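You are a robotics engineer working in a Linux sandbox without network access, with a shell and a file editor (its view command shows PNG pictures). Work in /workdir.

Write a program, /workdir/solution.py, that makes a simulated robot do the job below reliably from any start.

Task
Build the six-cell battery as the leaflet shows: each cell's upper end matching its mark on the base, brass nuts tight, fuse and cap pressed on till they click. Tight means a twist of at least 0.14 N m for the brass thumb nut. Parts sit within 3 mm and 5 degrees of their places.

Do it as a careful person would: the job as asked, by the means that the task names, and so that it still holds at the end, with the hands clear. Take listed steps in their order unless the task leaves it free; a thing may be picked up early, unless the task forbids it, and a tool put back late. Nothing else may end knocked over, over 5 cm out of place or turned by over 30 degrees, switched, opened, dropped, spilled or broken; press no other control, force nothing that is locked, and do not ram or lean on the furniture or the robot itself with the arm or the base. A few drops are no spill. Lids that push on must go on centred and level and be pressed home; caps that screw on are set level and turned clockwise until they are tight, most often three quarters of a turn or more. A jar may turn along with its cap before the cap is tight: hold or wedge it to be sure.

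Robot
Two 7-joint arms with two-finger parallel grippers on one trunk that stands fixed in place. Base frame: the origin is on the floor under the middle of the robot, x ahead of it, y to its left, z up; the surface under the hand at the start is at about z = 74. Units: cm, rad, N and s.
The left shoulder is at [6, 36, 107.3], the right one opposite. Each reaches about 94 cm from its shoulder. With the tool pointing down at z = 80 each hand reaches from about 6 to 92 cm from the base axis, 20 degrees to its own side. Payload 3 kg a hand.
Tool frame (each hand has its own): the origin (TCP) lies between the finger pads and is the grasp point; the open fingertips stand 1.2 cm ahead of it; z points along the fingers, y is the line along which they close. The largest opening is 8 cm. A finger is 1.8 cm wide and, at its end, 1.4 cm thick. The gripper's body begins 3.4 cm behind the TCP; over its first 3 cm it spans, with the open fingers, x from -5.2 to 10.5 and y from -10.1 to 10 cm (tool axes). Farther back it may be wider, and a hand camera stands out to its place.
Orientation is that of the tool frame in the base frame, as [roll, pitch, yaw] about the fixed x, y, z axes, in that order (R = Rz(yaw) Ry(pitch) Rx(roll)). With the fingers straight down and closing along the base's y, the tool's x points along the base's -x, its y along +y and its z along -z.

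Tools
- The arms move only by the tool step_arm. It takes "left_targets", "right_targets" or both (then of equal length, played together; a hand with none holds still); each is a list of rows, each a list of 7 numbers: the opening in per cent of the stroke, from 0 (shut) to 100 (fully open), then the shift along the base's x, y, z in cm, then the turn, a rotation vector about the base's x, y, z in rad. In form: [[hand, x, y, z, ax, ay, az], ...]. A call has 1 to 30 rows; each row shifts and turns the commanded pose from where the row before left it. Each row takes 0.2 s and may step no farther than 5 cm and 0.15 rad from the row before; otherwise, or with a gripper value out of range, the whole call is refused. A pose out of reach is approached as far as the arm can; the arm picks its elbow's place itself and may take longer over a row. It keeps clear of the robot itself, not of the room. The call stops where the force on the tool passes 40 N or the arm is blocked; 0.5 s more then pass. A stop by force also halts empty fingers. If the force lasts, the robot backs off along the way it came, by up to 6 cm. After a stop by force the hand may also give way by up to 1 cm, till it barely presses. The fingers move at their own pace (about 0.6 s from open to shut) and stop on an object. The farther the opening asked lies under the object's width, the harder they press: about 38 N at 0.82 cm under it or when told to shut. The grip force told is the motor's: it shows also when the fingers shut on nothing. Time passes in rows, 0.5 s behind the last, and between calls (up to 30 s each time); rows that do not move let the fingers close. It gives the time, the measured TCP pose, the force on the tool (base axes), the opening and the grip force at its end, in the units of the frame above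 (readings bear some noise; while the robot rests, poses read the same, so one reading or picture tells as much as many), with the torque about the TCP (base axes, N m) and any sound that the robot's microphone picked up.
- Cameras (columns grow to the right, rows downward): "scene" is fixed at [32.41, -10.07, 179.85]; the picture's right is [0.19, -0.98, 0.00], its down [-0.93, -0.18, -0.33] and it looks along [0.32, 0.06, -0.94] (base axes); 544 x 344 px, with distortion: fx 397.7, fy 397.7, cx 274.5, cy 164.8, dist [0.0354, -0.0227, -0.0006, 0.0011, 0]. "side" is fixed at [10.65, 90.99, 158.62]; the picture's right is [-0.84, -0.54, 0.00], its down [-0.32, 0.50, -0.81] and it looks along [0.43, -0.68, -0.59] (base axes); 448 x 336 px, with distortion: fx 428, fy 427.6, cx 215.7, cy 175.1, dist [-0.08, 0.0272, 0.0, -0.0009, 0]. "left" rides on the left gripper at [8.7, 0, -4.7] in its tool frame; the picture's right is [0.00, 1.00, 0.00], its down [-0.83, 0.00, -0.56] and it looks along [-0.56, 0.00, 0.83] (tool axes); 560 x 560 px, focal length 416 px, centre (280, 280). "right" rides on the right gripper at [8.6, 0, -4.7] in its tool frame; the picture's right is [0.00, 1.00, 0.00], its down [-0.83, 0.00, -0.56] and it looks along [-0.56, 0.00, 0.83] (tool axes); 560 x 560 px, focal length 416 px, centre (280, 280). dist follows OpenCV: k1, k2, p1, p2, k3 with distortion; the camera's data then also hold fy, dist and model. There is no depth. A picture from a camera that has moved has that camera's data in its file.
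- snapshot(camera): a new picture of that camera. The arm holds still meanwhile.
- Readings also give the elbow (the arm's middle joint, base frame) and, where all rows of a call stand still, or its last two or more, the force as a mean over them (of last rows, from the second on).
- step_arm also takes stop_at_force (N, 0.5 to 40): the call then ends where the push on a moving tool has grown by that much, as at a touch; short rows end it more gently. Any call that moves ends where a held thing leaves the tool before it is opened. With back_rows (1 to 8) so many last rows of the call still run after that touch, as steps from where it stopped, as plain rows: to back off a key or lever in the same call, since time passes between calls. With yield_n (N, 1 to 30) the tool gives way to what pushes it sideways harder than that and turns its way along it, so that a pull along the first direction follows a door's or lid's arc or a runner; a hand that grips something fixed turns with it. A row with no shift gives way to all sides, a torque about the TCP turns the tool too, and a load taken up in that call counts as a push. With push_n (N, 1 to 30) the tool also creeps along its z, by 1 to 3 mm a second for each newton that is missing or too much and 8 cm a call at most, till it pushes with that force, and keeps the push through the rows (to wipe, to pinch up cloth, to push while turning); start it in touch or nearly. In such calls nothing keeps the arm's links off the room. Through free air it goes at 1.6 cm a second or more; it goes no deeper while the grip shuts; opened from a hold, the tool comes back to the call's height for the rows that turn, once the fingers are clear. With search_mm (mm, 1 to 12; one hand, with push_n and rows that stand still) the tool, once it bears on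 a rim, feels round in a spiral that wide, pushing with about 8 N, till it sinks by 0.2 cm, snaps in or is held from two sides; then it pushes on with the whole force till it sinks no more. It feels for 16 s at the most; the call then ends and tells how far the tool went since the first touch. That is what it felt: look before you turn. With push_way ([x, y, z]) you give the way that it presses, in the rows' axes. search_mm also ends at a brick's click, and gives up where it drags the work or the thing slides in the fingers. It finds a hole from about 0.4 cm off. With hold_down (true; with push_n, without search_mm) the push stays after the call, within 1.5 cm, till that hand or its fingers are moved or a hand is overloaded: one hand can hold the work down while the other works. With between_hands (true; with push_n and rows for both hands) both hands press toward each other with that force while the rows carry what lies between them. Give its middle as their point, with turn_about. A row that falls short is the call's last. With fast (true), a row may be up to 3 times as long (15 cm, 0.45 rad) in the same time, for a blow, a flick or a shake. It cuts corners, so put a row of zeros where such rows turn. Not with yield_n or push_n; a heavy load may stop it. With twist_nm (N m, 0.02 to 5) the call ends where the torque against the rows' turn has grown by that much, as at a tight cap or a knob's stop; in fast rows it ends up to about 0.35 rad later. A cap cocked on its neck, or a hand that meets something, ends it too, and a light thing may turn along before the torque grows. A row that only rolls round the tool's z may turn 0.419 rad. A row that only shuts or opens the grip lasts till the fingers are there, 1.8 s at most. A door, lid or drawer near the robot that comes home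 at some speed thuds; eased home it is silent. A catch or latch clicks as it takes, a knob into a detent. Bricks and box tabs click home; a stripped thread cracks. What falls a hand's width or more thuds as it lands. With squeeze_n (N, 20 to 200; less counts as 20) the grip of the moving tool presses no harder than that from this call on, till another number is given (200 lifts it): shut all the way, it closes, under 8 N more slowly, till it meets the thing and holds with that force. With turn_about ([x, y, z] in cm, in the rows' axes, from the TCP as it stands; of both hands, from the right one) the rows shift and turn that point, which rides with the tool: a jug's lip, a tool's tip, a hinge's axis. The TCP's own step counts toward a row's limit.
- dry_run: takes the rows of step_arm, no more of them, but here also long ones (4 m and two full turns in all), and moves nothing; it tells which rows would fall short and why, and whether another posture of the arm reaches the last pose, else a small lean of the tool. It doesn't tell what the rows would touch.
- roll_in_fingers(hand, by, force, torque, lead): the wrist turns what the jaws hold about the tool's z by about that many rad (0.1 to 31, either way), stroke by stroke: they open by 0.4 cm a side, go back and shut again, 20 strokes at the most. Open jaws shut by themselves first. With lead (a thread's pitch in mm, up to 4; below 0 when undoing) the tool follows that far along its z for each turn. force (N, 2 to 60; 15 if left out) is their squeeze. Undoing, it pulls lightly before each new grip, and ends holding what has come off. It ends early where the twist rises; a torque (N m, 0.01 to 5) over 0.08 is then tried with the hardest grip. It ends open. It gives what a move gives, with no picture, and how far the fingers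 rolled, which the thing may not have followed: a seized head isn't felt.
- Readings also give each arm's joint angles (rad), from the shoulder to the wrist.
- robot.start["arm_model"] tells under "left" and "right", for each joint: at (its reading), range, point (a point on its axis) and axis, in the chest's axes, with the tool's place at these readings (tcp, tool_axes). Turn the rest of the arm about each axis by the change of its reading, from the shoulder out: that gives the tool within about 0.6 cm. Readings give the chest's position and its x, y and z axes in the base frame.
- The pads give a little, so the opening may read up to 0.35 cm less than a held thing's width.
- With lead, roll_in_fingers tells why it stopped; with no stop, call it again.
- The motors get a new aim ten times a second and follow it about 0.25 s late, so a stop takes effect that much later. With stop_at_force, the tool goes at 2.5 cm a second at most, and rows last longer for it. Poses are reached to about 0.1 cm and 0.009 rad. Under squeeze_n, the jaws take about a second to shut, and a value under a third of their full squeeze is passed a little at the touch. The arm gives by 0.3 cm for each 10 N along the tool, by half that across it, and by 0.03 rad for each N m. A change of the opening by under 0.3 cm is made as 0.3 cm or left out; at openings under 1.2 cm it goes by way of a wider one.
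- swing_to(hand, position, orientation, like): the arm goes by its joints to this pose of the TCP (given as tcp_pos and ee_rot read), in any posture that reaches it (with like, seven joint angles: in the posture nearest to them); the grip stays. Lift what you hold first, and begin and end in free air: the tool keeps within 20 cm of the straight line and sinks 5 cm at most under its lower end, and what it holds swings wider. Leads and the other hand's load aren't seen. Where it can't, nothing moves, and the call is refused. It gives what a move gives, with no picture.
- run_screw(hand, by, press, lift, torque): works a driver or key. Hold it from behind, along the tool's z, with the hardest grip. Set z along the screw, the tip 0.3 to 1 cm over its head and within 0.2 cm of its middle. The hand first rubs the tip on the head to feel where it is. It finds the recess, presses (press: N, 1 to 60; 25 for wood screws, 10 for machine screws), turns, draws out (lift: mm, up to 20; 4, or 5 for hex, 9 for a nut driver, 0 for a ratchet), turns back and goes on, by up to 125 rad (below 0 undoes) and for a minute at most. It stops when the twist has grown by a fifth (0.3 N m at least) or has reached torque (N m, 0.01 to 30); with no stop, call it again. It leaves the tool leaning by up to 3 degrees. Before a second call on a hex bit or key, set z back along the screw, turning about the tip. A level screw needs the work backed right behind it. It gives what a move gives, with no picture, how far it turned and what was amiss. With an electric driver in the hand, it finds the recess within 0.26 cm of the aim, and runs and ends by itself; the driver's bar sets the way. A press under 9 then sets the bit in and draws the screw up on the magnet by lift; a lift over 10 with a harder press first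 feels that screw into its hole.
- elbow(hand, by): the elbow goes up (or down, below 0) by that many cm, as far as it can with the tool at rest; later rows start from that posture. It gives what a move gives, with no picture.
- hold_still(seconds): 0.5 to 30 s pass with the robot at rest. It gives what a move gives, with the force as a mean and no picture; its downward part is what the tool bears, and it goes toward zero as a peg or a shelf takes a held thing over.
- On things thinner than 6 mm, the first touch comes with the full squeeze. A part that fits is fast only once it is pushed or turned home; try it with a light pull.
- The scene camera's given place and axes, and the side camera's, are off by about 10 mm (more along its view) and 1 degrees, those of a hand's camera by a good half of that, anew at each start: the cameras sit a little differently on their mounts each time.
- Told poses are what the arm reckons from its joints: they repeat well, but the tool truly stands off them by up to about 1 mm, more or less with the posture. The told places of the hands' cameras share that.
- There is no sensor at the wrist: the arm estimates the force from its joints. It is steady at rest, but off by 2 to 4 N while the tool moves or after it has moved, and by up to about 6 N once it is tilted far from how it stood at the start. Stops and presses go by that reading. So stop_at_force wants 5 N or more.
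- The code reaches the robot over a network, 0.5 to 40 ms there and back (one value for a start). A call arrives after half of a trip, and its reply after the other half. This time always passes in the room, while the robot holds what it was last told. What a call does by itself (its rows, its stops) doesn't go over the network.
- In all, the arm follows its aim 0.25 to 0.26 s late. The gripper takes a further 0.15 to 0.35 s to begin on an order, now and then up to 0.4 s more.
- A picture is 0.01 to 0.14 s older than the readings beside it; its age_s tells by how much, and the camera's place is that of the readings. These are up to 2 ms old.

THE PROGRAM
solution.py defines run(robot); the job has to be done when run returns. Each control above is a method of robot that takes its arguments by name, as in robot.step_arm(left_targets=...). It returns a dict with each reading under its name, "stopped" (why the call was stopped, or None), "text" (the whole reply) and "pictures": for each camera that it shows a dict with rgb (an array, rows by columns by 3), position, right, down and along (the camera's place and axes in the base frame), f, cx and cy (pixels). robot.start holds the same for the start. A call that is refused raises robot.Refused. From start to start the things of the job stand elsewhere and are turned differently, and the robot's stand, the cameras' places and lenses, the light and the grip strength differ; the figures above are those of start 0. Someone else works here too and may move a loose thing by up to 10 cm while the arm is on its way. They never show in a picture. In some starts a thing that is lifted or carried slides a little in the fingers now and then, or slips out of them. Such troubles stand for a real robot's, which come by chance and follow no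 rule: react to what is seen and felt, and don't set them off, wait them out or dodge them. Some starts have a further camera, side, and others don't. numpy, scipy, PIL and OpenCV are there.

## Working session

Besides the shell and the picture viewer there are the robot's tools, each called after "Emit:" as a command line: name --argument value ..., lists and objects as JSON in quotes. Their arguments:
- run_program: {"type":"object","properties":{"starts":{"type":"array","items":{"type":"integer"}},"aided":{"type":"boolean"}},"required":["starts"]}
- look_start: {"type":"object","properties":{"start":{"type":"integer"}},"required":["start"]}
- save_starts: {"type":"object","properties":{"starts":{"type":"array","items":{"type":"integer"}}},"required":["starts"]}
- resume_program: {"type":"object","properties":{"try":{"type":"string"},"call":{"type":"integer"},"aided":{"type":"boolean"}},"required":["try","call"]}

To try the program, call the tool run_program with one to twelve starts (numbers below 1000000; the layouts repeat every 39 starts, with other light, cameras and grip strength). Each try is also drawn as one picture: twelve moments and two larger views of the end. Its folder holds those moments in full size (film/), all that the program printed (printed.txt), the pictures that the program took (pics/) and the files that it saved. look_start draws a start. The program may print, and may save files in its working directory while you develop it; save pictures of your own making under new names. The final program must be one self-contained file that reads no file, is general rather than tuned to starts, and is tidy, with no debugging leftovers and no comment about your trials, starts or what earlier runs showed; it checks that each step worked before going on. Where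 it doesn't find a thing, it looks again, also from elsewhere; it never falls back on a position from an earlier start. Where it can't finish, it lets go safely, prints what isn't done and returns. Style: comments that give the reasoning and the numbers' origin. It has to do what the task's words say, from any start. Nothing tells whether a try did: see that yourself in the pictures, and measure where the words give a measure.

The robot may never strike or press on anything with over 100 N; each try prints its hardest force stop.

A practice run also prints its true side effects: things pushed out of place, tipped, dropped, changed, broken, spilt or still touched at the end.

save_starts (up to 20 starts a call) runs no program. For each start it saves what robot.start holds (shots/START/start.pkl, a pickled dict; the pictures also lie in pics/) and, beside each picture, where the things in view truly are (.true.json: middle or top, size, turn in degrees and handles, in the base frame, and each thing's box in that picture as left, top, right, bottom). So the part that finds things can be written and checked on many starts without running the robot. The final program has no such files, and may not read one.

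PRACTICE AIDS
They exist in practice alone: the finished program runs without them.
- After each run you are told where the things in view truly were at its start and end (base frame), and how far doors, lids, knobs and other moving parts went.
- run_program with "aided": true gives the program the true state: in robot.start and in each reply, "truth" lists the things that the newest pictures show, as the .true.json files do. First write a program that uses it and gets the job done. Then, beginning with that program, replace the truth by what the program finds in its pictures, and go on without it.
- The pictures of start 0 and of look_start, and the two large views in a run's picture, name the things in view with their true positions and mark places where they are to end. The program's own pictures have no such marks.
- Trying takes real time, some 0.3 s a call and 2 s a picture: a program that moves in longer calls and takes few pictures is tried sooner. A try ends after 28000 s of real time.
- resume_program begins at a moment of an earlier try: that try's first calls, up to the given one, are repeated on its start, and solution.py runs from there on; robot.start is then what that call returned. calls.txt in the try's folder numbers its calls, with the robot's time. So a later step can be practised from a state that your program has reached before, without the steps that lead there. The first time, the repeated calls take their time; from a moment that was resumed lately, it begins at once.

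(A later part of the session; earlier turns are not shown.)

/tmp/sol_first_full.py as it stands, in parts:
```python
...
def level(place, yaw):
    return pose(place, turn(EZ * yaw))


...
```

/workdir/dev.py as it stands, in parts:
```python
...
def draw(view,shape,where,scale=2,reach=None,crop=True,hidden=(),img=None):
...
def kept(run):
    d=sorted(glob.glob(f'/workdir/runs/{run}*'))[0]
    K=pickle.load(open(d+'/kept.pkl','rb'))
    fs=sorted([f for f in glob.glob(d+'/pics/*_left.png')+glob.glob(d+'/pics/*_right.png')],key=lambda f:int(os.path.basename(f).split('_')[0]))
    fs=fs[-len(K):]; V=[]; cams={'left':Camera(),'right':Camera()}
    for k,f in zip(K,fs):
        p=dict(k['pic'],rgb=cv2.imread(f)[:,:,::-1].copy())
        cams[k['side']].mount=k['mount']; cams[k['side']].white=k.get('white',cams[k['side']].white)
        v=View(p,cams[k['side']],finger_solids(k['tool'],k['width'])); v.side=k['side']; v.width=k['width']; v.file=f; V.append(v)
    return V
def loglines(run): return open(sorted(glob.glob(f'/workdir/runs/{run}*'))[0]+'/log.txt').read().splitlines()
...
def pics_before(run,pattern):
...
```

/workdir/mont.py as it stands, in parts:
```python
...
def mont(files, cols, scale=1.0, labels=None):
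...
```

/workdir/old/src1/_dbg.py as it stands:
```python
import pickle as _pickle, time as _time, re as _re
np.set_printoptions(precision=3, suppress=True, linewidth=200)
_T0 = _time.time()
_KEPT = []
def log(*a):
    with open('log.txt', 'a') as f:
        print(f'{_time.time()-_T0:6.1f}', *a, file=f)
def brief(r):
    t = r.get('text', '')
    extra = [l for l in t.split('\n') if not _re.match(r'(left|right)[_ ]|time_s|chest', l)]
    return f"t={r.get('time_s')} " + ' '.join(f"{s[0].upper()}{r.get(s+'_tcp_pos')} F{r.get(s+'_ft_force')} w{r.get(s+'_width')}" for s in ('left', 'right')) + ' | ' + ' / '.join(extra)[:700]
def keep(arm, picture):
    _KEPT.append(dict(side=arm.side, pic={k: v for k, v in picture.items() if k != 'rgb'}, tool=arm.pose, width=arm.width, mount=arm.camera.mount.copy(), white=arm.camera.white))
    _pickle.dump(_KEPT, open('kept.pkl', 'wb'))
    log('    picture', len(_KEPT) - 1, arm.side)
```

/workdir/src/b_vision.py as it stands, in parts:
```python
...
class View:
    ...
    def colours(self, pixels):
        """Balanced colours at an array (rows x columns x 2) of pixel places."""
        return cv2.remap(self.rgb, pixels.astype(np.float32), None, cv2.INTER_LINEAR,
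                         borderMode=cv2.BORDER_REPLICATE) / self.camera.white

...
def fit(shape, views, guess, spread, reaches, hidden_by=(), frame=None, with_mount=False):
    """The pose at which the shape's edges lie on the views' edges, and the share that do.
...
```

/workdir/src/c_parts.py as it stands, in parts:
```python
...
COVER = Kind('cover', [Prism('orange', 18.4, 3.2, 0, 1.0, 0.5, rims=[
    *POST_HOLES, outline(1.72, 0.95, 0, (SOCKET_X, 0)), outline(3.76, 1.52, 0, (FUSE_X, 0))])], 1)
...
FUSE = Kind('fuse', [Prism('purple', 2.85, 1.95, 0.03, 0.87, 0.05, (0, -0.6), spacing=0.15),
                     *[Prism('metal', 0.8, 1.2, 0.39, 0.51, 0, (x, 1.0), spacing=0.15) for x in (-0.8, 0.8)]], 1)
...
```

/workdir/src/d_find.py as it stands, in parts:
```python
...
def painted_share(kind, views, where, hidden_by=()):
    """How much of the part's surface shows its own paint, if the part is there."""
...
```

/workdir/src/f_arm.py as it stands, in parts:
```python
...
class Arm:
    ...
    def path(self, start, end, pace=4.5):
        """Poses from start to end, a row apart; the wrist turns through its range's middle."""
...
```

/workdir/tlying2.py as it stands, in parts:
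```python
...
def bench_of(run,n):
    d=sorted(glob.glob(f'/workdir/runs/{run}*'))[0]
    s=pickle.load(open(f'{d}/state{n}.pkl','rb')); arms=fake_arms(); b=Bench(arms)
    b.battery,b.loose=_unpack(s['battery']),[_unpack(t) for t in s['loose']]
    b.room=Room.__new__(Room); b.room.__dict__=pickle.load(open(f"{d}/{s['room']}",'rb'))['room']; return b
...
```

```bash
cd /workdir && ./sm 036; ./ls_ 036_start66 200 | tail -50
```

```text
55 954.2 vnu li bl pl mi pl mi [plus cell was not found] [plus cell was not found] [plus cell slipped out of fingers] [plus cell was not found] [plus cell was not found] [plus cell was not found]
56 1296.2 vba [link strip is no longer where it w] li bl pl [plus cell slipped out of fingers] [hand did not get to plus cell] vpl vpl pl mi pl mi pl vmi [minus cell slipped out of fingers] mi [grey holder slipped out of fingers] gr vco co co nu10.5 nu10.51 vfu fu10.83 P20* ca10.18*
57 2715.3 li bl pl mi pl mi [minus cell slipped out of fingers] vmi vmi mi pl mi [grey holder is no longer where it ] gr co co co nu11.07 nu11.07 nu'11.08 nu'11.06 nu'11.0 vnu nu10.58 nu11.1 nu11.09 nu'11.09 nu'11.09 nu'11.13 nu'11.12 nu'11.11 nu'11.12 vnu nu10.58 vfu fu11.21 fu11.21 fu'11.22 fu'10.48 P20 P28* ca10.74 ca10.73 ca'10.83 ca' [cap could not be made out in finge] [base was not found] [base was not found] [base was not found] ca [cap could not be made out in finge] [base was not found]
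58 965.1 li bl pl mi pl mi pl mi gr [contact board is no longer where i] co co nu10.5 nu10.55 fu10.97 P20* ca10.17*
59 1132.8 li bl pl mi pl mi pl mi gr co [contact board slipped out of finge] co co nu [nut slipped out of fingers] nu10.48 vnu nu10.55 fu11.44 fu11.43 fu'11.44 fu'11.44 fu'11.47 fu'10.87 P20* ca10.27*
61 1085.2 vba li bl [black holder slipped out of finger] vco bl pl mi pl mi pl mi gr co co vnu nu10.52 vnu nu10.53 fu11.02 P20* ca10.21*
63 1463.9 vba vnu li bl pl mi pl mi [plus cell is no longer where it wa] vpl pl mi gr gr gr' gr' co [cover is no longer where it was] co co co' co' co' co' co' co' vco co nu10.57 nu10.56 fu11.52 fu11.14 fu'11.13 fu'11.13 fu'11.13 fu'10.53 P20* ca10.23*
64 1178.9 li bl pl mi pl mi pl mi [grey holder could not be made out ] gr gr vco co co nu10.51 nu10.54 fu10.55 P20* [there is no way to take cap] ca [cap slipped out of fingers] [there is no way to take cap] [there is no way to take cap] [fingers met something beside cap] [there is no way to take cap]
65 1562.4 li bl pl mi pl mi [plus cell slipped out of fingers] vpl vpl pl mi gr co co nu10.5 nu10.51 vfu fu10.8 P20* ca10.75* ca [battery is no longer where it was] [base was not found] [base was not found] [base was not found] [base was not found] [base was not found] vca
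66 1337.8 vpl [nut is no longer where it was] vnu li bl pl mi pl mi pl vmi mi gr vco co P20 co nu10.58 nu11.04 nu11.04 nu'11.05 nu'10.69 nu'11.05 nu'10.72 nu'11.04 nu'11.03 vnu nu10.64 [fuse is no longer where it was] [fuse is no longer where it was] [fuse is no longer where it was] [fuse is no longer where it was] [fuse is no longer where it was] [fuse is no longer where it was]
67 1006.7 [there is no way to take link strip] li [link strip slipped out of fingers] li [black holder slipped out of finger] bl [black holder slipped out of finger] bl pl [plus cell slipped out of fingers] [there is no way to take plus cell] [there is no way to take plus cell] [there is no way to take plus cell] [there is no way to take plus cell] [there is no way to take plus cell]
68 1404.5 vba li bl pl mi pl mi pl mi [grey holder is no longer where it ] [hand did not get to grey holder] [grey holder was not found] [grey holder is no longer where it ] [grey holder is no longer where it ] gr co co nu10.48 nu10.45 [fuse is no longer where it was] fu10.9 P20* [cap is no longer where it was] ca10.16*
1150.2 PICK 1.21 left fuse
1154.1 INSPECT fuse 0.57 [42.395  7.441 74.014] 1 [-0.101 -0.045  0.088 -0.011  0.036  0.002]
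1154.1 STATE 945 13
1154.4 PICK 1.08 left fuse
1155.7 TAKE left fuse 0.1 cost 0.8 lean 23 True [ 0.014  0.093  0.     0.    -0.    -0.   ]
1155.7 TROUBLE the fuse is no longer where it was
1156.0 TRUTH base[65.4, -0.7, 79.4]y-68t0 link strip[65.4, -0.6, 75.3]y112t0 black cell holder[65.5, -0.7, 76.2]y112t0 grey cell holder[65.5, -0.7, 82.2]y-68t0 contact board[65.5, -0.7, 83.8]y-68t0 co
1156.0 STATE 950 13
1178.4 SURVEYED
1190.3 FOUND base[65.2 -0.6 74.6]t0s0.49 cap[ 40.  -13.9  75. ]t0s0.96 fuse[42.8  7.6 74.2]t4s0.84
1192.5 PICK 1.66 left fuse
1196.7 INSPECT fuse 0.51 [42.588  7.41  74.196] 2 [-0.17  -0.389  0.404  0.011 -0.023  0.006]
1196.7 STATE 998 13
1197.0 PICK 1.08 left fuse
1198.0 TAKE left fuse 0.14 cost 0.8 lean 23 True [-0.025  0.103  0.     0.    -0.     0.002]
1198.0 TROUBLE the fuse is no longer where it was
1198.4 TRUTH base[65.4, -0.7, 79.4]y-68t0 link strip[65.4, -0.6, 75.3]y112t0 black cell holder[65.5, -0.7, 76.2]y112t0 grey cell holder[65.5, -0.7, 82.2]y-68t0 contact board[65.5, -0.7, 83.8]y-68t0 co
1198.4 STATE 1003 13
1221.6 SURVEYED
1237.2 FOUND base[65.3 -0.6 74.6]t0s0.52 cap[ 39.9 -13.9  74.7]t1s0.77 fuse[42.9  7.6 74.3]t3s0.78
1239.7 PICK 1.58 left fuse
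1245.0 INSPECT fuse 0.47 [42.448  7.375 74.093] 2 [-0.163 -0.137  0.244 -0.051  0.01  -0.001]
1245.1 STATE 1051 13
1245.5 PICK 1.08 left fuse
1246.8 TAKE left fuse 0.15 cost 0.8 lean 23 True [ 0.011  0.034  0.     0.     0.    -0.002]
1246.8 TROUBLE the fuse is no longer where it was
1247.2 TRUTH base[65.4, -0.7, 79.4]y-68t0 link strip[65.4, -0.6, 75.3]y112t0 black cell holder[65.5, -0.7, 76.2]y112t0 grey cell holder[65.5, -0.7, 82.2]y-68t0 contact board[65.5, -0.7, 83.8]y-68t0 co
1247.2 STATE 1056 13
1257.1 SWING REFUSED
1267.2 SWING REFUSED
1269.9 SURVEYED
1281.1 FOUND base[65.4 -0.6 74.6]t0s0.55 cap[ 40.  -14.   74.8]t1s0.94 fuse[42.9  7.5 74.3]t1s0.76
1283.8 PICK 1.13 left fuse
1288.2 INSPECT fuse 0.53 [42.405  7.418 74.122] 1 [-0.066 -0.083  0.211 -0.023  0.017  0.003]
1288.3 STATE 1106 13
1288.6 PICK 1.08 left fuse
1289.8 TAKE left fuse 0.13 cost 0.8 lean 23 True [ 0.015 -0.045  0.     0.     0.    -0.001]
1289.8 TROUBLE the fuse is no longer where it was
1290.4 TRUTH base[65.4, -0.7, 79.4]y-68t0 link strip[65.4, -0.6, 75.3]y112t0 black cell holder[65.5, -0.7, 76.2]y112t0 grey cell holder[65.5, -0.7, 82.2]y-68t0 contact board[65.5, -0.7, 83.8]y-68t0 co
1290.4 STATE 1111 13
1314.4 SURVEYED
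1326.3 FOUND base[65.4 -0.6 74.6]t0s0.53 cap[ 39.9 -14.   74.7]t1s0.83 fuse[42.9  7.6 74.4]t3s0.81
1329.0 PICK 1.07 left fuse
1333.4 INSPECT fuse 0.54 [42.56   7.431 74.212] 2 [-0.117 -0.203  0.242  0.041  0.071  0.006]
1333.4 STATE 1159 13
1333.9 PICK 1.09 left fuse
1335.1 TAKE left fuse 0.15 cost 0.8 lean 23 True [ 0.014  0.054  0.     0.    -0.     0.002]
1335.1 TROUBLE the fuse is no longer where it was
1335.6 TRUTH base[65.4, -0.7, 79.4]y-68t0 link strip[65.4, -0.6, 75.3]y112t0 black cell holder[65.5, -0.7, 76.2]y112t0 grey cell holder[65.5, -0.7, 82.2]y-68t0 contact board[65.5, -0.7, 83.8]y-68t0 co
1337.8 TRUTH base[65.4, -0.7, 79.4]y-68t0 link strip[65.4, -0.6, 75.3]y112t0 black cell holder[65.5, -0.7, 76.2]y112t0 grey cell holder[65.5, -0.7, 82.2]y-68t0 contact board[65.5, -0.7, 83.8]y-68t0 co
```

```bash
cd /workdir && cat mont.py; cat > tmp/a.py <<'E'
from tlying2 import *
run='036_start66'
V=kept(run)
I=pics_before(run,'INSPECT fuse'); T=pics_before(run,'TAKE left fuse')
ims=[]
for (i,l),(t,l2) in list(zip(I,T))[:2]:
    print(i,l,t,l2)
    n=[x.split()[2] for x in loglines(run) if 'STATE' in x and float(x.split()[0])>=float(l.split()[0])][0]
    b=bench_of(run,n); p=[p for p in b.loose if p.kind is FUSE][0]
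    for k in (i-1,i,t):
        im=draw(V[k],FUSE.shape,p.pose,scale=4)
        ims.append(cv2.resize(im,(400,400)))
    ims.append(cv2.resize(V[t].rgb[:,:,::-1],(400,400)))
cv2.imwrite('pics/a.png',np.vstack([np.hstack(ims[:4]),np.hstack(ims[4:])]))
E
PYTHONPATH=$PYTHONPATH:/workdir python3 tmp/a.py 2>&1 | tail
```

```text
import sys, cv2, numpy as np
def mont(files, cols, scale=1.0, labels=None):
    ims=[cv2.imread(f) if isinstance(f,str) else f for f in files]
    h=max(i.shape[0] for i in ims); w=max(i.shape[1] for i in ims)
    rows=(len(ims)+cols-1)//cols
    H,W=int(h*scale),int(w*scale)
    out=np.zeros((rows*H,cols*W,3),np.uint8)
    for k,i in enumerate(ims):
        i=cv2.resize(i,None,fx=scale,fy=scale,interpolation=cv2.INTER_CUBIC if scale>1 else cv2.INTER_AREA)
        i=i[:H,:W]
        if labels: cv2.putText(i,str(labels[k]),(3,14),0,0.5,(0,255,255),1)
        r,c=divmod(k,cols); out[r*H:r*H+i.shape[0],c*W:c*W+i.shape[1]]=i
    return out
if __name__=='__main__':
    o=sys.argv[1]; cols=int(sys.argv[2]); sc=float(sys.argv[3]); fs=sys.argv[4:]
    cv2.imwrite(o,mont(fs,cols,sc,[f[-22:] for f in fs]))
266 1106.7 INSPECT fuse 0.64 [42.517  7.427 74.168] 1 [-0.081 -0.217  0.235 -0.033  0.013  0.001] 267 1108.3 TAKE left fuse 0.14 cost 0.8 lean 23 True [-0.011 -0.044  0.     0.    -0.     0.   ]
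287 1154.1 INSPECT fuse 0.57 [42.395  7.441 74.014] 1 [-0.101 -0.045  0.088 -0.011  0.036  0.002] 288 1155.7 TAKE left fuse 0.1 cost 0.8 lean 23 True [ 0.014  0.093  0.     0.    -0.    -0.   ]
```

View /workdir/pics/a.png

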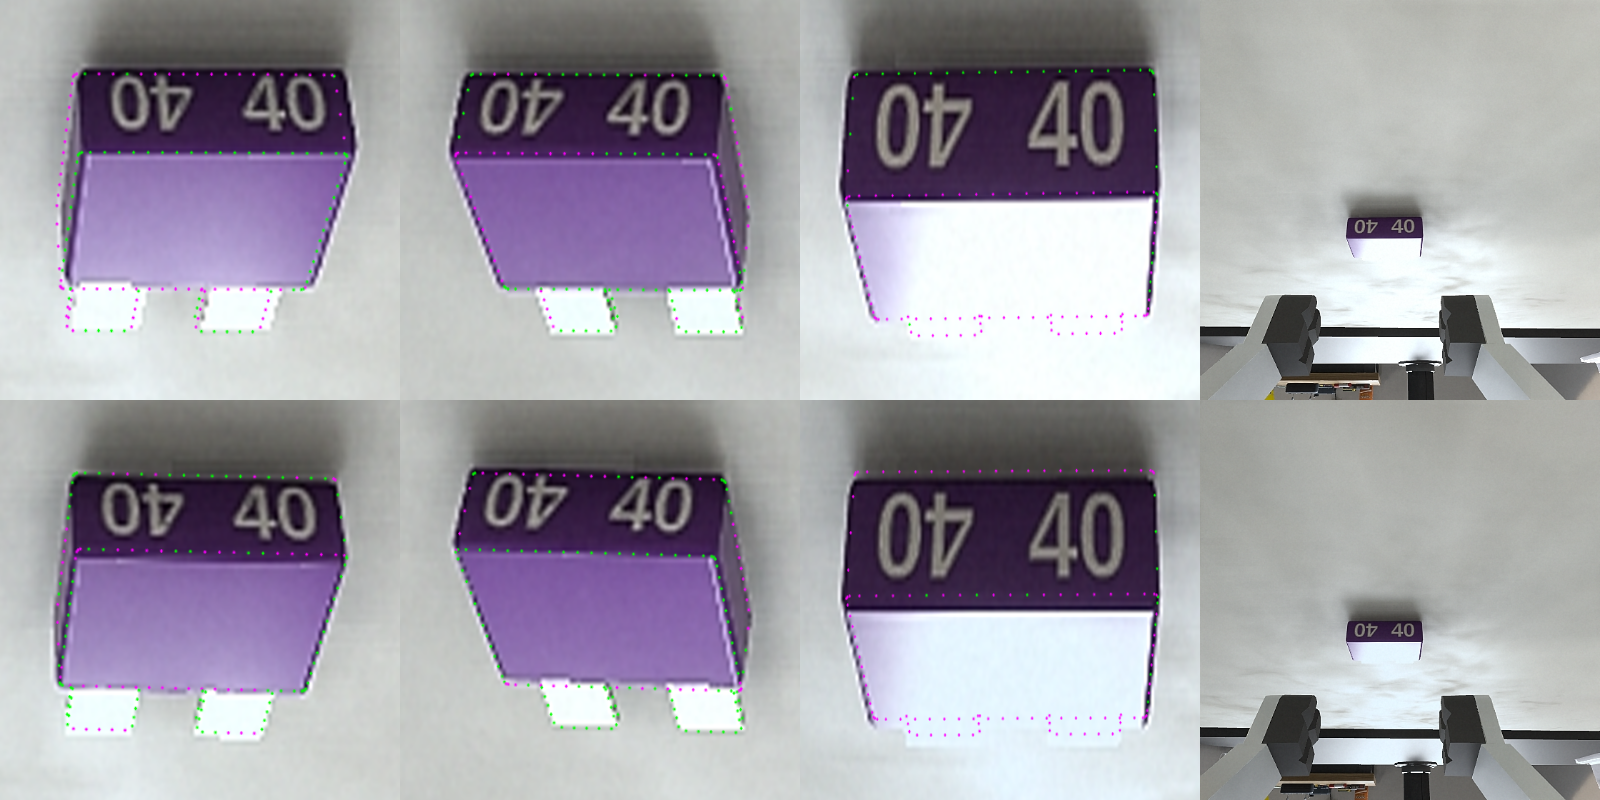

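```bash
cd /workdir && cat > trouble.py <<'E'
# montage of the last picture before each matching trouble
from dev import *
ims=[];labs=[]
for d in sorted(glob.glob('/workdir/runs/'+sys.argv[1]+'*')):
    run=os.path.basename(d); L=[l for l in loglines(run) if len(l.split())>1 and l.split()[1].isupper() and l.split()[1] not in('DRY','STATE','TRUTH')]
    hits=pics_before(run,'TROUBLE.*('+sys.argv[2]+')')
    if not hits: continue
    V=kept(run); seen={}
    for k,l in hits:
        key=' '.join(l.split()[2:]); seen[key]=seen.get(key,0)+1
        if seen[key]>int(sys.argv[3] if len(sys.argv)>3 else 3): continue
        print(len(ims),run[-7:],k,L[L.index(l)-1][:150],'|',key)
        ims.append(V[k].rgb[:,:,::-1].copy()); labs.append(f'{len(ims)-1} {run[-2:]} {key[4:14]}')
cv2.imwrite('pics/a.png',mont(ims,5,0.6,labs))
E
python3 trouble.py 036 "no longer|made out" 2
```

```text
0 start56 53  323.0 TAKE left link strip 0.0 cost 0.0 lean 1 True [0. 0. 0. 0. 0. 0.] | the link strip is no longer where it was
1 start57 154  675.5 TAKE left grey holder 0.0 cost 0.1 lean 2 True [0. 0. 0. 0. 0. 0.] | the grey holder is no longer where it was
2 start57 368 1509.4 HELD cap 0.17 27 [ 0.     0.006  0.025  0.    -0.     0.001] | the cap could not be made out in the fingers
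3 start57 445 2342.7 HELD cap 0.18 27 [ 0.308 -0.025 -0.116 -0.001  0.222 -0.001] | the cap could not be made out in the fingers
4 start58 133  588.2 TAKE left contact board 0.0 cost 0.0 lean 0 True [0. 0. 0. 0. 0. 0.] | the contact board is no longer where it was
5 start63 125  539.8 INSPECT plus cell 0.1 [ 88.515 -16.181  74.136] 0 [ 0.002  0.009  0.031  0.001 -0.001 -0.   ] | the plus cell is no longer where it was
6 start63 210  873.6 TAKE right cover 0.16 cost 0.0 lean 0 True [-0.029 -0.026 -0.    -0.     0.     0.   ] | the cover is no longer where it was
7 start64 123  510.2 HELD grey holder 0.12 28 [ 0.131 -0.001  0.048  0.027 -0.013 -0.002] | the grey holder could not be made out in the fingers
8 start65 238 1022.7 LOCATE 2 0.03 0.01 [38.498 -8.147 74.   ] [ 0.459 -1.295 -0.    -0.    -0.    -0.013] | the battery is no longer where it was
9 start66 39  246.1 TAKE right nut 0.0 cost 0.0 lean 0 True [0. 0. 0. 0. 0. 0.] | the nut is no longer where it was
10 start66 267 1108.3 TAKE left fuse 0.14 cost 0.8 lean 23 True [-0.011 -0.044  0.     0.    -0.     0.   ] | the fuse is no longer where it was
11 start66 288 1155.7 TAKE left fuse 0.1 cost 0.8 lean 23 True [ 0.014  0.093  0.     0.    -0.    -0.   ] | the fuse is no longer where it was
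12 start68 143  661.6 TAKE left grey holder 0.0 cost 0.0 lean 0 True [0. 0. 0. 0. 0. 0.] | the grey holder is no longer where it was
13 start68 201  917.3 INSPECT grey holder 0.12 [48.057 45.769 75.513] 26 [-0.019 -0.182 -0.408  0.154  0.033 -0.014] | the grey holder is no longer where it was
14 start68 299 1219.6 TAKE left fuse 0.16 cost 0.8 lean 23 True [ 0.012 -0.067 -0.    -0.     0.     0.   ] | the fuse is no longer where it was
15 start68 333 1328.1 TAKE right cap 0.1 cost 0.2 lean 4 True [ 0.075  0.054  0.014  0.     0.    -0.   ] | the cap is no longer where it was
```

View /workdir/pics/a.png

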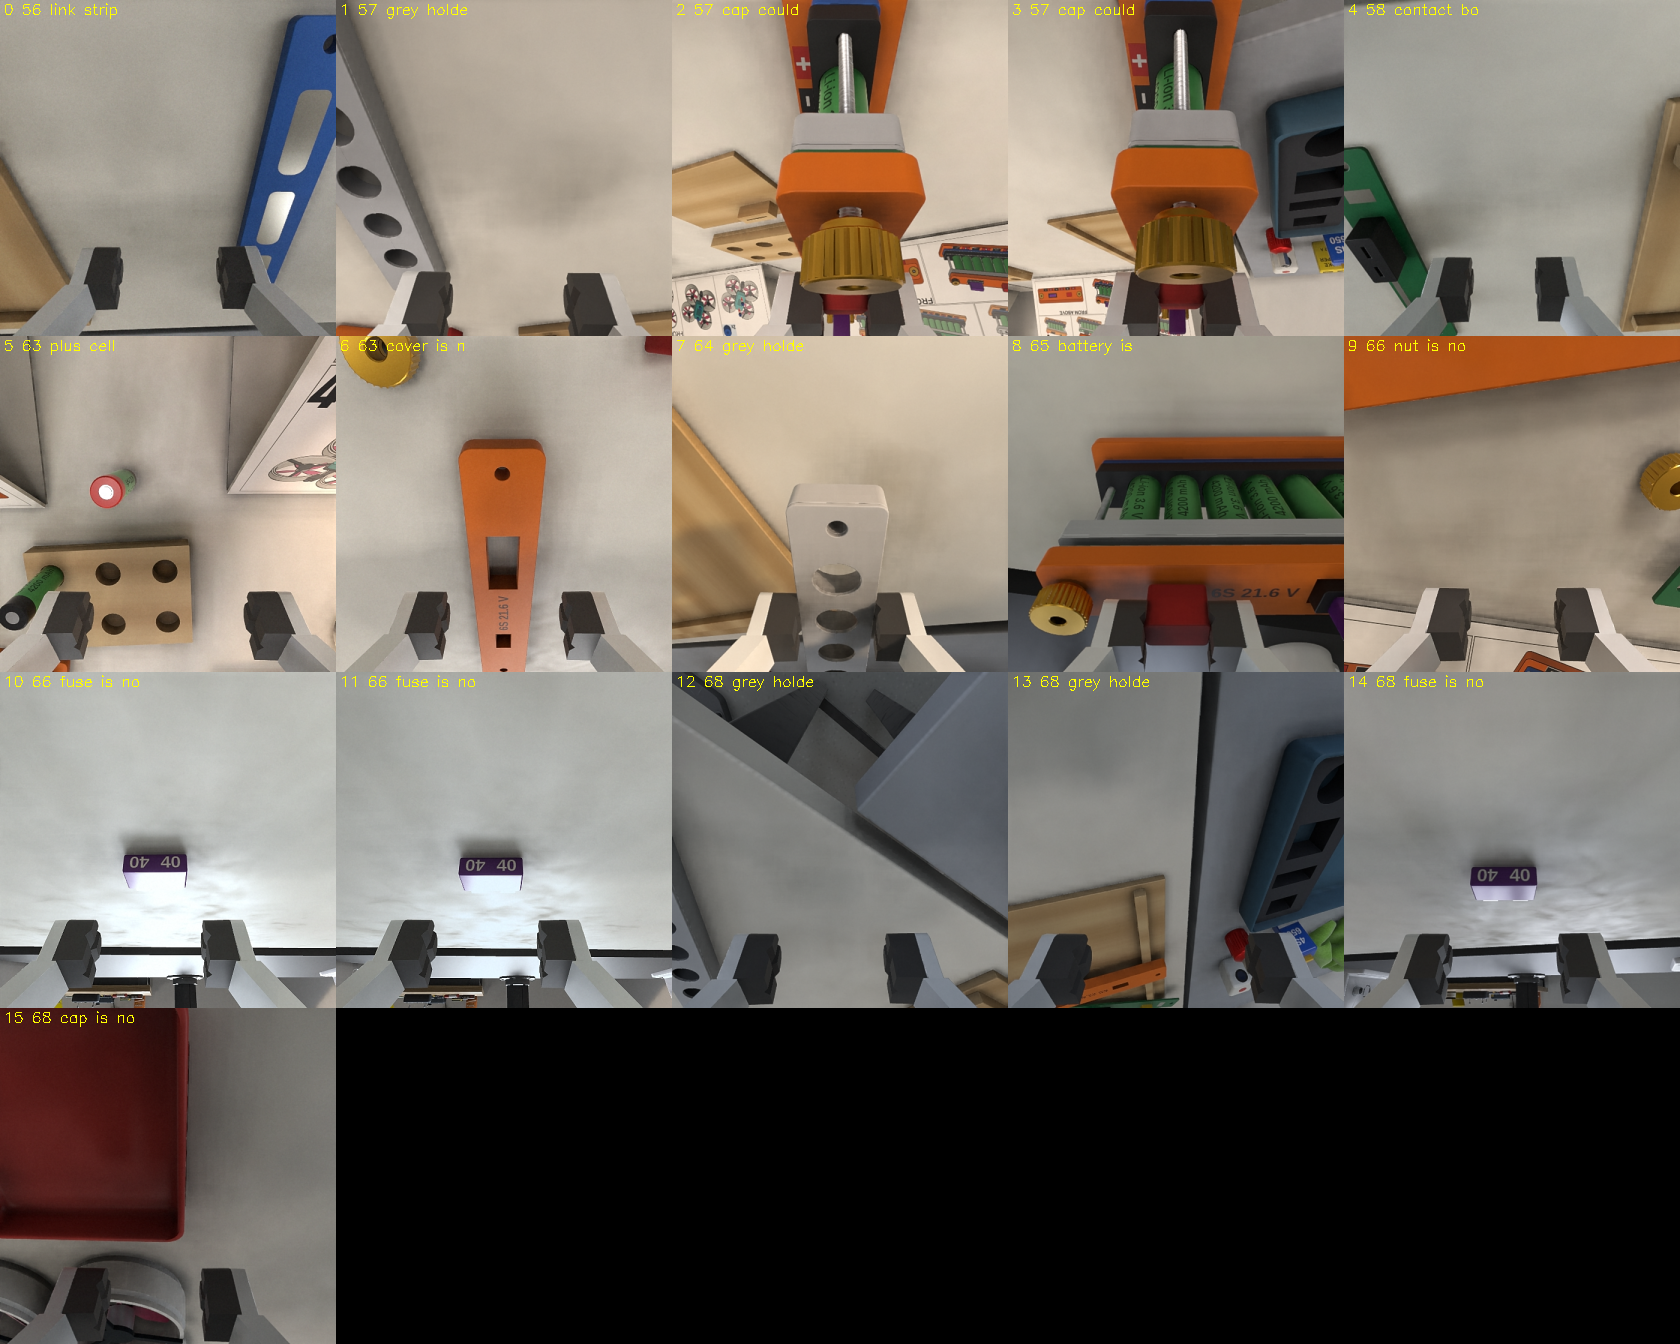

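```bash
cd /workdir && cat > tmp/a.py <<'E'
from tlying2 import *
def state_before(run,k):
    last=None
    for l in loglines(run):
        w=l.split()
        if len(w)>2 and w[1]=='STATE': last=w[2]
        if len(w)>2 and w[1]=='picture' and int(w[2])==k: return last
def hsv(V,px):
    c=V.colours(np.array(px,float)[None]); return cv2.cvtColor(c,cv2.COLOR_RGB2HSV)[0]
V=kept('036_start63'); b=bench_of('036_start63',state_before('036_start63',210)); p=[p for p in b.loose if p.kind is COVER][0]
v=V[210]; print(v.camera.white)
print(painted_share(COVER,[v],p.pose), fit(COVER.shape,[v],p.pose,[0.2,0.2,0.003,0.001,0.001,0.01],(0.2,0.1,0.05),(),level(p.middle,0))[1])
print(hsv(v,[(280,200),(280,280),(250,300),(280,450),(100,300)]))
ims=[draw(v,COVER.shape,p.pose,scale=2)]
V=kept('036_start64'); v=V[123]; print(v.camera.white)
print(hsv(v,[(280,280),(280,340),(240,400),(280,420),(280,480),(450,300)]))
print(hsv(V[121],[(280,280),(280,340),(240,400),(280,420),(280,480),(450,300)]))
ims+=[V[122].rgb[:,:,::-1],v.rgb[:,:,::-1]]
cv2.imwrite('pics/a.png',mont(ims,3,0.8))
E
PYTHONPATH=$PYTHONPATH:/workdir python3 tmp/a.py 2>&1 | tail -30; ./ls_ 036_start63 150 | sed -n '/TAKE left grey\|TAKE right grey/,/nut/p' | grep -v TRUTH | head -120
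```

```text
[206. 194. 180.]
0.3572820989709151 0.432
[[ 23.15    0.787   0.888]
 [ 22.593   0.743   0.864]
 [ 21.919   0.734   0.879]
 [ 12.199   0.292   0.84 ]
 [211.968   0.03    1.011]]
[196. 181. 160.]
[[300.001   0.011   1.   ]
 [235.762   0.027   0.913]
 [ 19.547   0.028   0.816]
 [343.51    0.013   0.347]
 [ 45.072   0.07    0.276]
 [ 57.151   0.019   0.923]]
[[212.047   0.029   0.988]
 [219.34    0.041   0.931]
 [221.875   0.106   0.131]
 [221.03    0.208   0.637]
 [206.983   0.47    0.231]
 [212.694   0.094   0.85 ]]
 709.7 TAKE right grey holder 0.88 cost 0.0 lean 1 True [ 0.053  0.025  0.002  0.    -0.001 -0.   ]
 710.8 GRIP 2.77 2.8
 712.3 HELD grey holder 0.49 1 [ 0.021  0.001  0.042  0.006 -0.007 -0.   ]
 712.3 STATE 550 8
 712.5 PUT right grey holder (0, 0) (3.141592653589793, 7.6)
 720.3 LOCATE 2 0.6 0.58 [68.595  0.144 74.084] [-0.031 -0.003 -0.061 -0.004 -0.001  0.   ]
 723.0 HELD grey holder 0.51 1 [-0.     0.005 -0.003  0.002  0.     0.   ]
 727.5 HELD grey holder 0.43 27 [-0.003  0.004  0.002 -0.001 -0.     0.001]
 732.0 LOCATE 3 0.6 0.58 [68.609  0.133 74.078] [ 0.009  0.015 -0.006  0.001 -0.001 -0.002]
 738.1 AT [ 8.251 -0.012 11.183 -8.149 -0.049 11.264]
 741.7 HELD grey holder 0.48 1 [ 0.008  0.004 -0.004  0.001  0.     0.001]
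 741.7 IN 10.82 False
 743.2 PUT right grey holder (0, 0) (3.141592653589793, 7.6)
 748.9 LOCATE 2 0.63 0.61 [68.599  0.129 74.099] [ 0.006 -0.009  0.021 -0.001  0.     0.   ]
 751.0 HELD grey holder 0.53 1 [ 0.001 -0.004 -0.006  0.001  0.001 -0.   ]
 754.6 HELD grey holder 0.46 27 [-0.004  0.001  0.002 -0.    -0.     0.   ]
 757.0 LOCATE 3 0.61 0.59 [68.606  0.122 74.099] [ 0.006  0.008 -0.     0.    -0.    -0.001]
 763.0 AT [ 8.212  0.052 11.158 -8.188  0.039 11.278]
 766.0 HELD grey holder 0.5 1 [-0.002  0.004  0.001  0.     0.     0.   ]
 766.0 IN 10.82 False
 767.5 PUT right grey holder (0.09, 0) (3.141592653589793, 7.6)
 771.6 LOCATE 2 0.63 0.61 [68.603  0.152 74.097] [-0.029 -0.008 -0.001  0.001  0.001  0.002]
 773.6 HELD grey holder 0.53 1 [ 0.008 -0.003 -0.011 -0.     0.001 -0.   ]
 776.8 HELD grey holder 0.41 27 [-0.017  0.003  0.01  -0.001 -0.001  0.   ]
 779.2 LOCATE 3 0.61 0.6 [68.603  0.134 74.096] [ 0.018  0.003 -0.001 -0.    -0.002 -0.002]
 783.7 AT [ 8.12   0.002 11.174 -8.279  0.021 11.358]
 786.7 HELD grey holder 0.56 1 [ 0.002 -0.001  0.005 -0.001 -0.001 -0.   ]
 786.7 IN 10.97 False
 788.3 PUT right grey holder (-0.09, 0) (3.141592653589793, 7.6)
 794.6 LOCATE 2 0.6 0.58 [68.599  0.147 74.081] [-0.013 -0.006 -0.016 -0.002  0.001  0.001]
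 796.7 HELD grey holder 0.56 1 [ 0.004  0.001 -0.007  0.001  0.     0.   ]
 799.7 HELD grey holder 0.41 27 [-0.005 -0.001  0.002 -0.001  0.    -0.   ]
 803.0 LOCATE 3 0.6 0.58 [68.604  0.136 74.079] [ 0.011  0.007 -0.002  0.    -0.001 -0.001]
 808.5 AT [ 8.299 -0.09  11.192 -8.1   -0.123 11.319]
 812.5 HELD grey holder 0.54 1 [ 0.005  0.    -0.002 -0.     0.     0.   ]
 812.5 IN 9.68 False
 816.4 DOWN TO 7.66
 820.0 STATE 627 8
 823.6 LOCATE 2 0.64 0.59 [68.64   0.141 74.023] [-0.011  0.035 -0.055  0.009  0.007  0.002]
 823.7 SEEN grey holder 0.71 [-8.199  0.024  7.616  8.201  0.021  7.64 ]
 824.4 STATE 632 9
 825.0 PICK 2.34 left contact board
 829.5 INSPECT contact board 0.73 [81.263 32.133 75.548] 0 [ 0.067 -0.028  0.181  0.006  0.002  0.   ]
 829.5 STATE 640 9
 830.0 PICK 2.33 left contact board
 831.4 TAKE left contact board 0.69 cost 2.0 lean 15 True [-0.047 -0.025 -0.001 -0.    -0.    -0.   ]
 832.6 GRIP 0.79 0.84
 833.9 HELD contact board 0.62 1 [ 0.065 -0.022  0.05  -0.006 -0.018  0.003]
 833.9 STATE 649 9
 834.0 PUT left contact board (0, 0) (0.0, 8.8)
 838.4 LOCATE 2 0.7 0.58 [68.554  0.147 74.144] [ 0.007 -0.086  0.12  -0.003  0.002  0.001]
 840.1 HELD contact board 0.59 1 [ 0.009 -0.004  0.001 -0.001 -0.001 -0.001]
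 841.6 HELD contact board 0.54 1 [ 0.002 -0.016  0.001 -0.002 -0.    -0.003]
 842.6 LOCATE 3 0.67 0.55 [68.552  0.136 74.141] [ 0.012  0.    -0.002  0.    -0.     0.   ]
 845.9 AT [-8.166  0.065 11.263  8.234 -0.013 11.287]
 850.9 HELD contact board 0.49 1 [-0.002 -0.003 -0.005  0.     0.001 -0.   ]
 850.9 IN 9.67 False
 856.2 DOWN TO 8.91
 859.4 STATE 670 9
 863.1 LOCATE 2 0.61 0.57 [68.578  0.092 74.084] [ 0.039  0.032 -0.057 -0.001 -0.002 -0.   ]
 863.3 SEEN contact board 0.57 [-8.187 -0.013  8.874  8.213 -0.04   8.834]
 863.9 STATE 675 10
 864.8 PICK 0.12 right cover
 871.0 INSPECT cover 0.49 [44.344 11.425 74.048] 0 [ 0.066  0.147  0.    -0.003 -0.004 -0.   ]
 871.0 STATE 682 10
 872.1 PICK 0.12 right cover
 873.6 TAKE right cover 0.16 cost 0.0 lean 0 True [-0.029 -0.026 -0.    -0.     0.     0.   ]
 873.6 TROUBLE the cover is no longer where it was
 874.1 STATE 687 10
 900.8 SURVEYED
 936.0 FOUND base[68.6  0.1 74.6]t0s0.43 cover[45.4 11.1 74.8]t2s0.50 nut[46.2 -4.  75. ]t3s0.75 nut[56.9 12.7 74.8]t1s0.50 cap[56.   3.7 75. ]t2s0.88
```

View /workdir/pics/a.png

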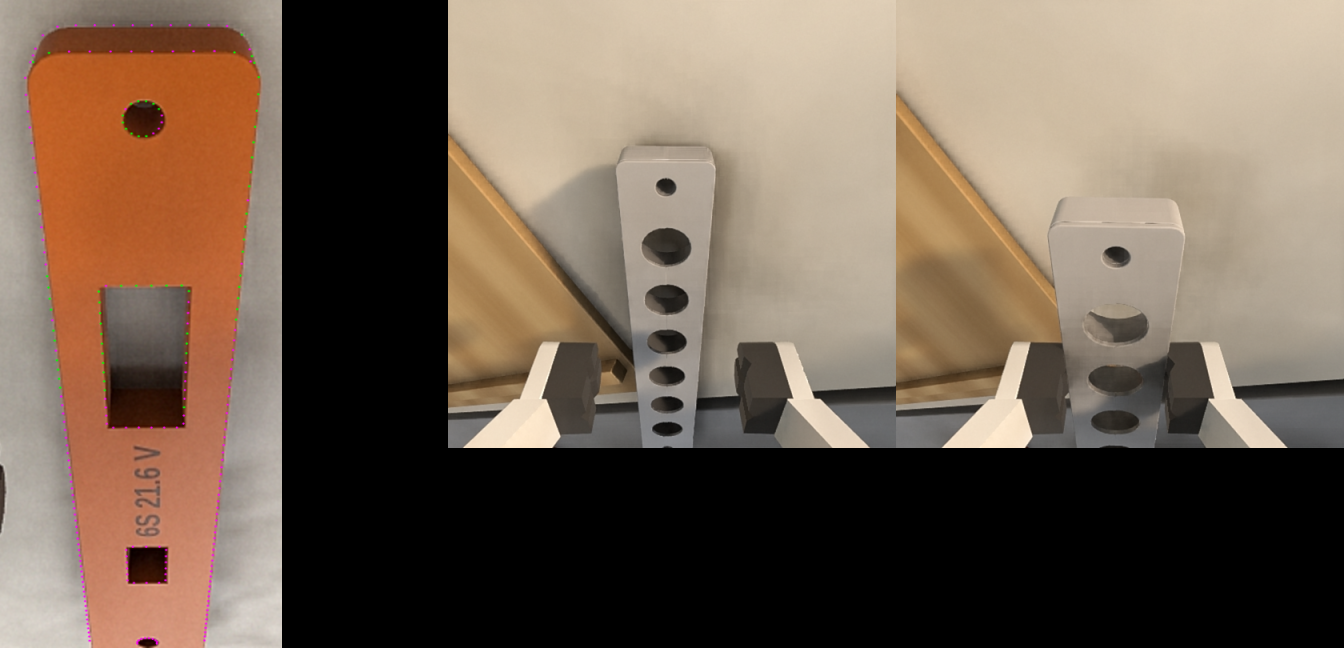

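```bash
cd /workdir && ./ls_ 036_start63 150 | sed -n '/936.0/,/TAKE.*nut/p' | grep -v TRUTH | grep -E "PUT|AT|IN |TAKE|GRIP|INSPECT|LOCATE 3|SEEN" | head -70; grep -h CAL runs/036*/log.txt | cut -c1-120; cat zstat.py
```

```text
 943.3 INSPECT cover 0.53 [45.056 11.186 74.141] 2 [-0.368  0.032 -0.203  0.058 -0.016  0.005]
 943.3 STATE 735 10
 945.2 TAKE left cover 0.64 cost 0.1 lean 2 True [ 0.009  0.009 -0.002  0.    -0.     0.   ]
 946.4 GRIP 3.13 3.2
 947.8 STATE 743 10
 947.9 PUT left cover (0, 0) (0.0, 9.0)
 957.6 LOCATE 2 0.47 0.36 [68.575  0.099 74.142] [ 0.007 -0.02   0.142  0.     0.001  0.004]
 967.1 LOCATE 3 0.46 0.34 [68.576  0.103 74.137] [-0.004 -0.    -0.004  0.     0.    -0.   ]
 972.1 AT [-8.167 -0.    11.167  8.233 -0.004 11.187]
 976.1 IN 10.79 False
 977.7 PUT left cover (0, 0) (0.0, 9.0)
 981.0 LOCATE 2 0.54 0.43 [68.568  0.1   74.113] [ 0.004 -0.007 -0.024 -0.002 -0.     0.001]
 986.3 LOCATE 3 0.55 0.43 [68.569  0.1   74.115] [ 0.     0.     0.002  0.    -0.001 -0.001]
 987.8 AT [-8.217  0.01  11.265  8.183  0.006 11.269]
 991.1 IN 10.82 False
 992.5 PUT left cover (0.09, 0) (0.0, 9.0)
 996.8 LOCATE 2 0.55 0.45 [68.592  0.106 74.167] [-0.01   0.022  0.052  0.001  0.001  0.001]
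1003.5 LOCATE 3 0.55 0.44 [68.593  0.097 74.171] [ 0.009  0.002  0.004  0.    -0.001 -0.   ]
1006.2 AT [-8.125 -0.012 11.338  8.275 -0.004 11.277]
1009.2 IN 10.75 False
1010.4 PUT left cover (-0.09, 0) (0.0, 9.0)
1015.5 LOCATE 2 0.54 0.43 [68.613  0.104 74.137] [-0.01   0.018 -0.034  0.001  0.001 -0.   ]
1021.3 LOCATE 3 0.54 0.42 [68.609  0.105 74.14 ] [-0.001 -0.004  0.002 -0.001 -0.     0.   ]
1024.4 AT [-8.296 -0.009 11.256  8.104 -0.015 11.222]
1027.5 IN 10.79 False
1028.7 PUT left cover (0.18, 0) (0.0, 9.0)
1032.2 LOCATE 2 0.54 0.45 [68.611  0.104 74.145] [ 0.     0.002  0.005 -0.     0.001 -0.   ]
1036.6 LOCATE 3 0.53 0.44 [68.609  0.103 74.147] [ 0.002 -0.002  0.002 -0.    -0.001  0.   ]
1040.5 AT [-8.031 -0.006 11.304  8.369  0.022 11.339]
1043.6 IN 10.79 False
1045.3 PUT left cover (-0.18, 0) (0.0, 9.0)
1049.3 LOCATE 2 0.54 0.44 [68.586  0.089 74.144] [ 0.016 -0.021 -0.002  0.001 -0.001 -0.001]
1054.0 LOCATE 3 0.53 0.43 [68.583  0.092 74.146] [-0.002 -0.003  0.002 -0.    -0.001  0.   ]
1057.2 AT [-8.368 -0.038 11.287  8.032 -0.02  11.317]
1060.6 IN 10.79 False
1062.2 PUT left cover (0, 0.09) (0.0, 9.0)
1067.2 LOCATE 2 0.45 0.36 [68.585  0.096 74.101] [-0.004  0.001 -0.046  0.001  0.001  0.   ]
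1074.6 LOCATE 3 0.47 0.37 [68.584  0.088 74.1  ] [ 0.008  0.    -0.     0.     0.    -0.001]
1078.8 AT [-8.221  0.102 11.359  8.179  0.059 11.277]
1082.0 IN 10.86 False
1083.6 PUT left cover (0, -0.09) (0.0, 9.0)
1087.2 LOCATE 2 0.55 0.45 [68.594  0.129 74.187] [-0.042  0.004  0.087  0.     0.     0.001]
1091.2 LOCATE 3 0.55 0.45 [68.591  0.117 74.191] [ 0.013 -0.001  0.004  0.    -0.001 -0.   ]
1094.4 AT [-8.193 -0.117 11.237  8.207 -0.097 11.155]
1097.2 IN 10.75 False
1103.3 STATE 893 10
1105.5 INSPECT cover 0.96 [47.527 22.321 74.076] 1 [-0.507  0.01   0.076  0.011 -0.     0.001]
1105.5 STATE 898 10
1107.1 TAKE left cover 0.95 cost 0.0 lean 1 True [ 0.025  0.007 -0.002  0.    -0.     0.   ]
1108.5 GRIP 3.13 3.2
1109.7 STATE 906 10
1109.8 PUT left cover (0, 0) (0.0, 9.0)
1115.6 LOCATE 2 0.6 0.48 [68.579  0.118 74.152] [ 0.    -0.012 -0.039 -0.002 -0.    -0.001]
1120.4 LOCATE 3 0.59 0.46 [68.58   0.117 74.149] [ 0.001  0.001 -0.003  0.     0.     0.   ]
1121.9 AT [-8.197  0.013 11.287  8.203  0.028 11.175]
1126.7 IN 9.7 False
1134.7 STATE 923 10
1137.6 LOCATE 2 0.6 0.51 [68.593  0.133 74.126] [-0.018  0.01  -0.023  0.001  0.003 -0.001]
1137.7 SEEN cover 0.82 [-8.208 -0.017  9.039  8.192  0.001  9.019]
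1138.5 STATE 928 11
1143.2 INSPECT nut 0.82 [56.925 12.888 74.098] 1 [0.052 0.187 0.059 0.001 0.025 0.   ]
1143.2 STATE 936 11
1147.3 TAKE left nut 0.55 cost 0.0 lean 0 True [-0.003 -0.268  0.    -0.    -0.    -0.   ]
  41.0 CAL left 7 0.7 0.96 [ 0.104 -0.401  0.51  -0.003 -0.007  0.002] True
  84.4 CAL right 7 0.7 0.9 [-0.277 -0.627  0.646 -0.007 -0.004  0.012] True
  29.0 CAL left 7 0.75 0.96 [-0.071  0.069 -0.745 -0.001  0.001  0.005] True
  64.3 CAL right 5 0.68 0.82 [ 0.726 -0.235  0.761 -0.008 -0.012  0.   ] True
  36.8 CAL left 7 0.71 0.94 [-0.236 -0.344  1.04  -0.004  0.004 -0.007] True
  82.9 CAL right 7 0.76 0.89 [ 0.16  -0.344  0.205  0.008  0.009  0.001] True
  36.1 CAL left 7 0.75 0.93 [ 0.258 -0.292 -0.541  0.004  0.008  0.006] True
  84.0 CAL right 7 0.8 0.84 [-0.007 -0.336  0.633  0.002  0.013 -0.009] True
  43.5 CAL left 7 0.84 0.94 [-0.243 -0.455  0.403 -0.005  0.    -0.006] True
  92.9 CAL right 7 0.81 0.93 [-0.424 -0.421  0.215  0.003 -0.01  -0.015] True
  38.3 CAL left 7 0.7 0.88 [ 0.458 -0.058 -0.155 -0.006 -0.005  0.006] True
  84.2 CAL right 7 0.77 0.94 [-0.216 -0.046 -0.464  0.006 -0.006 -0.005] True
  26.5 CAL left 7 0.76 0.92 [ 0.113 -0.     0.996 -0.009  0.004 -0.002] True
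  57.9 CAL right 7 0.77 0.94 [ 0.043 -0.028 -0.032 -0.005 -0.006 -0.   ] True
  43.6 CAL left 7 0.79 0.93 [-0.125 -0.365  0.865  0.001 -0.004 -0.001] True
  91.1 CAL right 7 0.8 0.92 [ 0.05  -0.012 -0.022  0.005  0.006 -0.003] True
  31.5 CAL left 7 0.81 0.94 [-0.013 -0.029  0.543  0.006 -0.004 -0.005] True
  73.5 CAL right 7 0.81 0.95 [ 0.105 -0.391 -1.04   0.004  0.014  0.015] True
  35.9 CAL left 7 0.73 0.9 [ 0.662  0.233 -0.098 -0.     0.001  0.005] True
  76.1 CAL right 7 0.81 0.97 [ 0.044  0.304  0.546 -0.001 -0.006 -0.001] True
  31.2 CAL left 7 0.79 0.94 [ 0.413  0.148 -0.114 -0.003 -0.002 -0.002] True
  74.8 CAL right 7 0.76 0.93 [-0.035 -0.276 -0.961  0.009  0.001 -0.009] True
  31.5 CAL left 7 0.78 0.96 [ 0.307 -0.255  0.289 -0.005  0.002  0.005] True
  74.4 CAL right 7 0.82 0.93 [ 0.468 -0.048  0.504  0.001  0.    -0.006] True
import sys,glob,re,numpy as np,collections
allk=collections.defaultdict(list)
for d in sorted(glob.glob('/workdir/runs/'+sys.argv[1]+'*')):
    side=None; R=collections.defaultdict(lambda:collections.defaultdict(list))
    for l in open(d+'/log.txt'):
        w=l.split()
        if len(w)>3 and w[1]=='picture': side=w[3]
        m=re.search(r'INSPECT (\w+).*?\[([^\]]*)\] (\d+)',l)
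        if m and int(m[3])<3:
            z=float(m[2].split()[2])-74; z-=min((0,.6,1.4),key=lambda s:abs(z-.1-s)) if m[1] not in('nut',) else min((0,.6),key=lambda s:abs(z-.15-s))
            if abs(z)<.4: R[side][m[1][:2]].append(z)
        m=re.search(r'LOCATE \d \S+ \S+ \[([^\]]*)\]',l)
        if m:
            z=float(m[1].split()[2])-74
            if abs(z)>.008: R[side]['L'].append(z)
    print(d[-2:],' || '.join(s[0]+' '+' '.join(f'{k}{np.median(v):+.2f}' for k,v in sorted(R[s].items())) for s in ('left','right')))
    for s in R:
        for k,v in R[s].items(): allk[k].append(np.median(v)-np.median(R[s]['L'] or [0]))
print({k:(round(np.mean(v),2),round(np.std(v),2)) for k,v in allk.items()})
```

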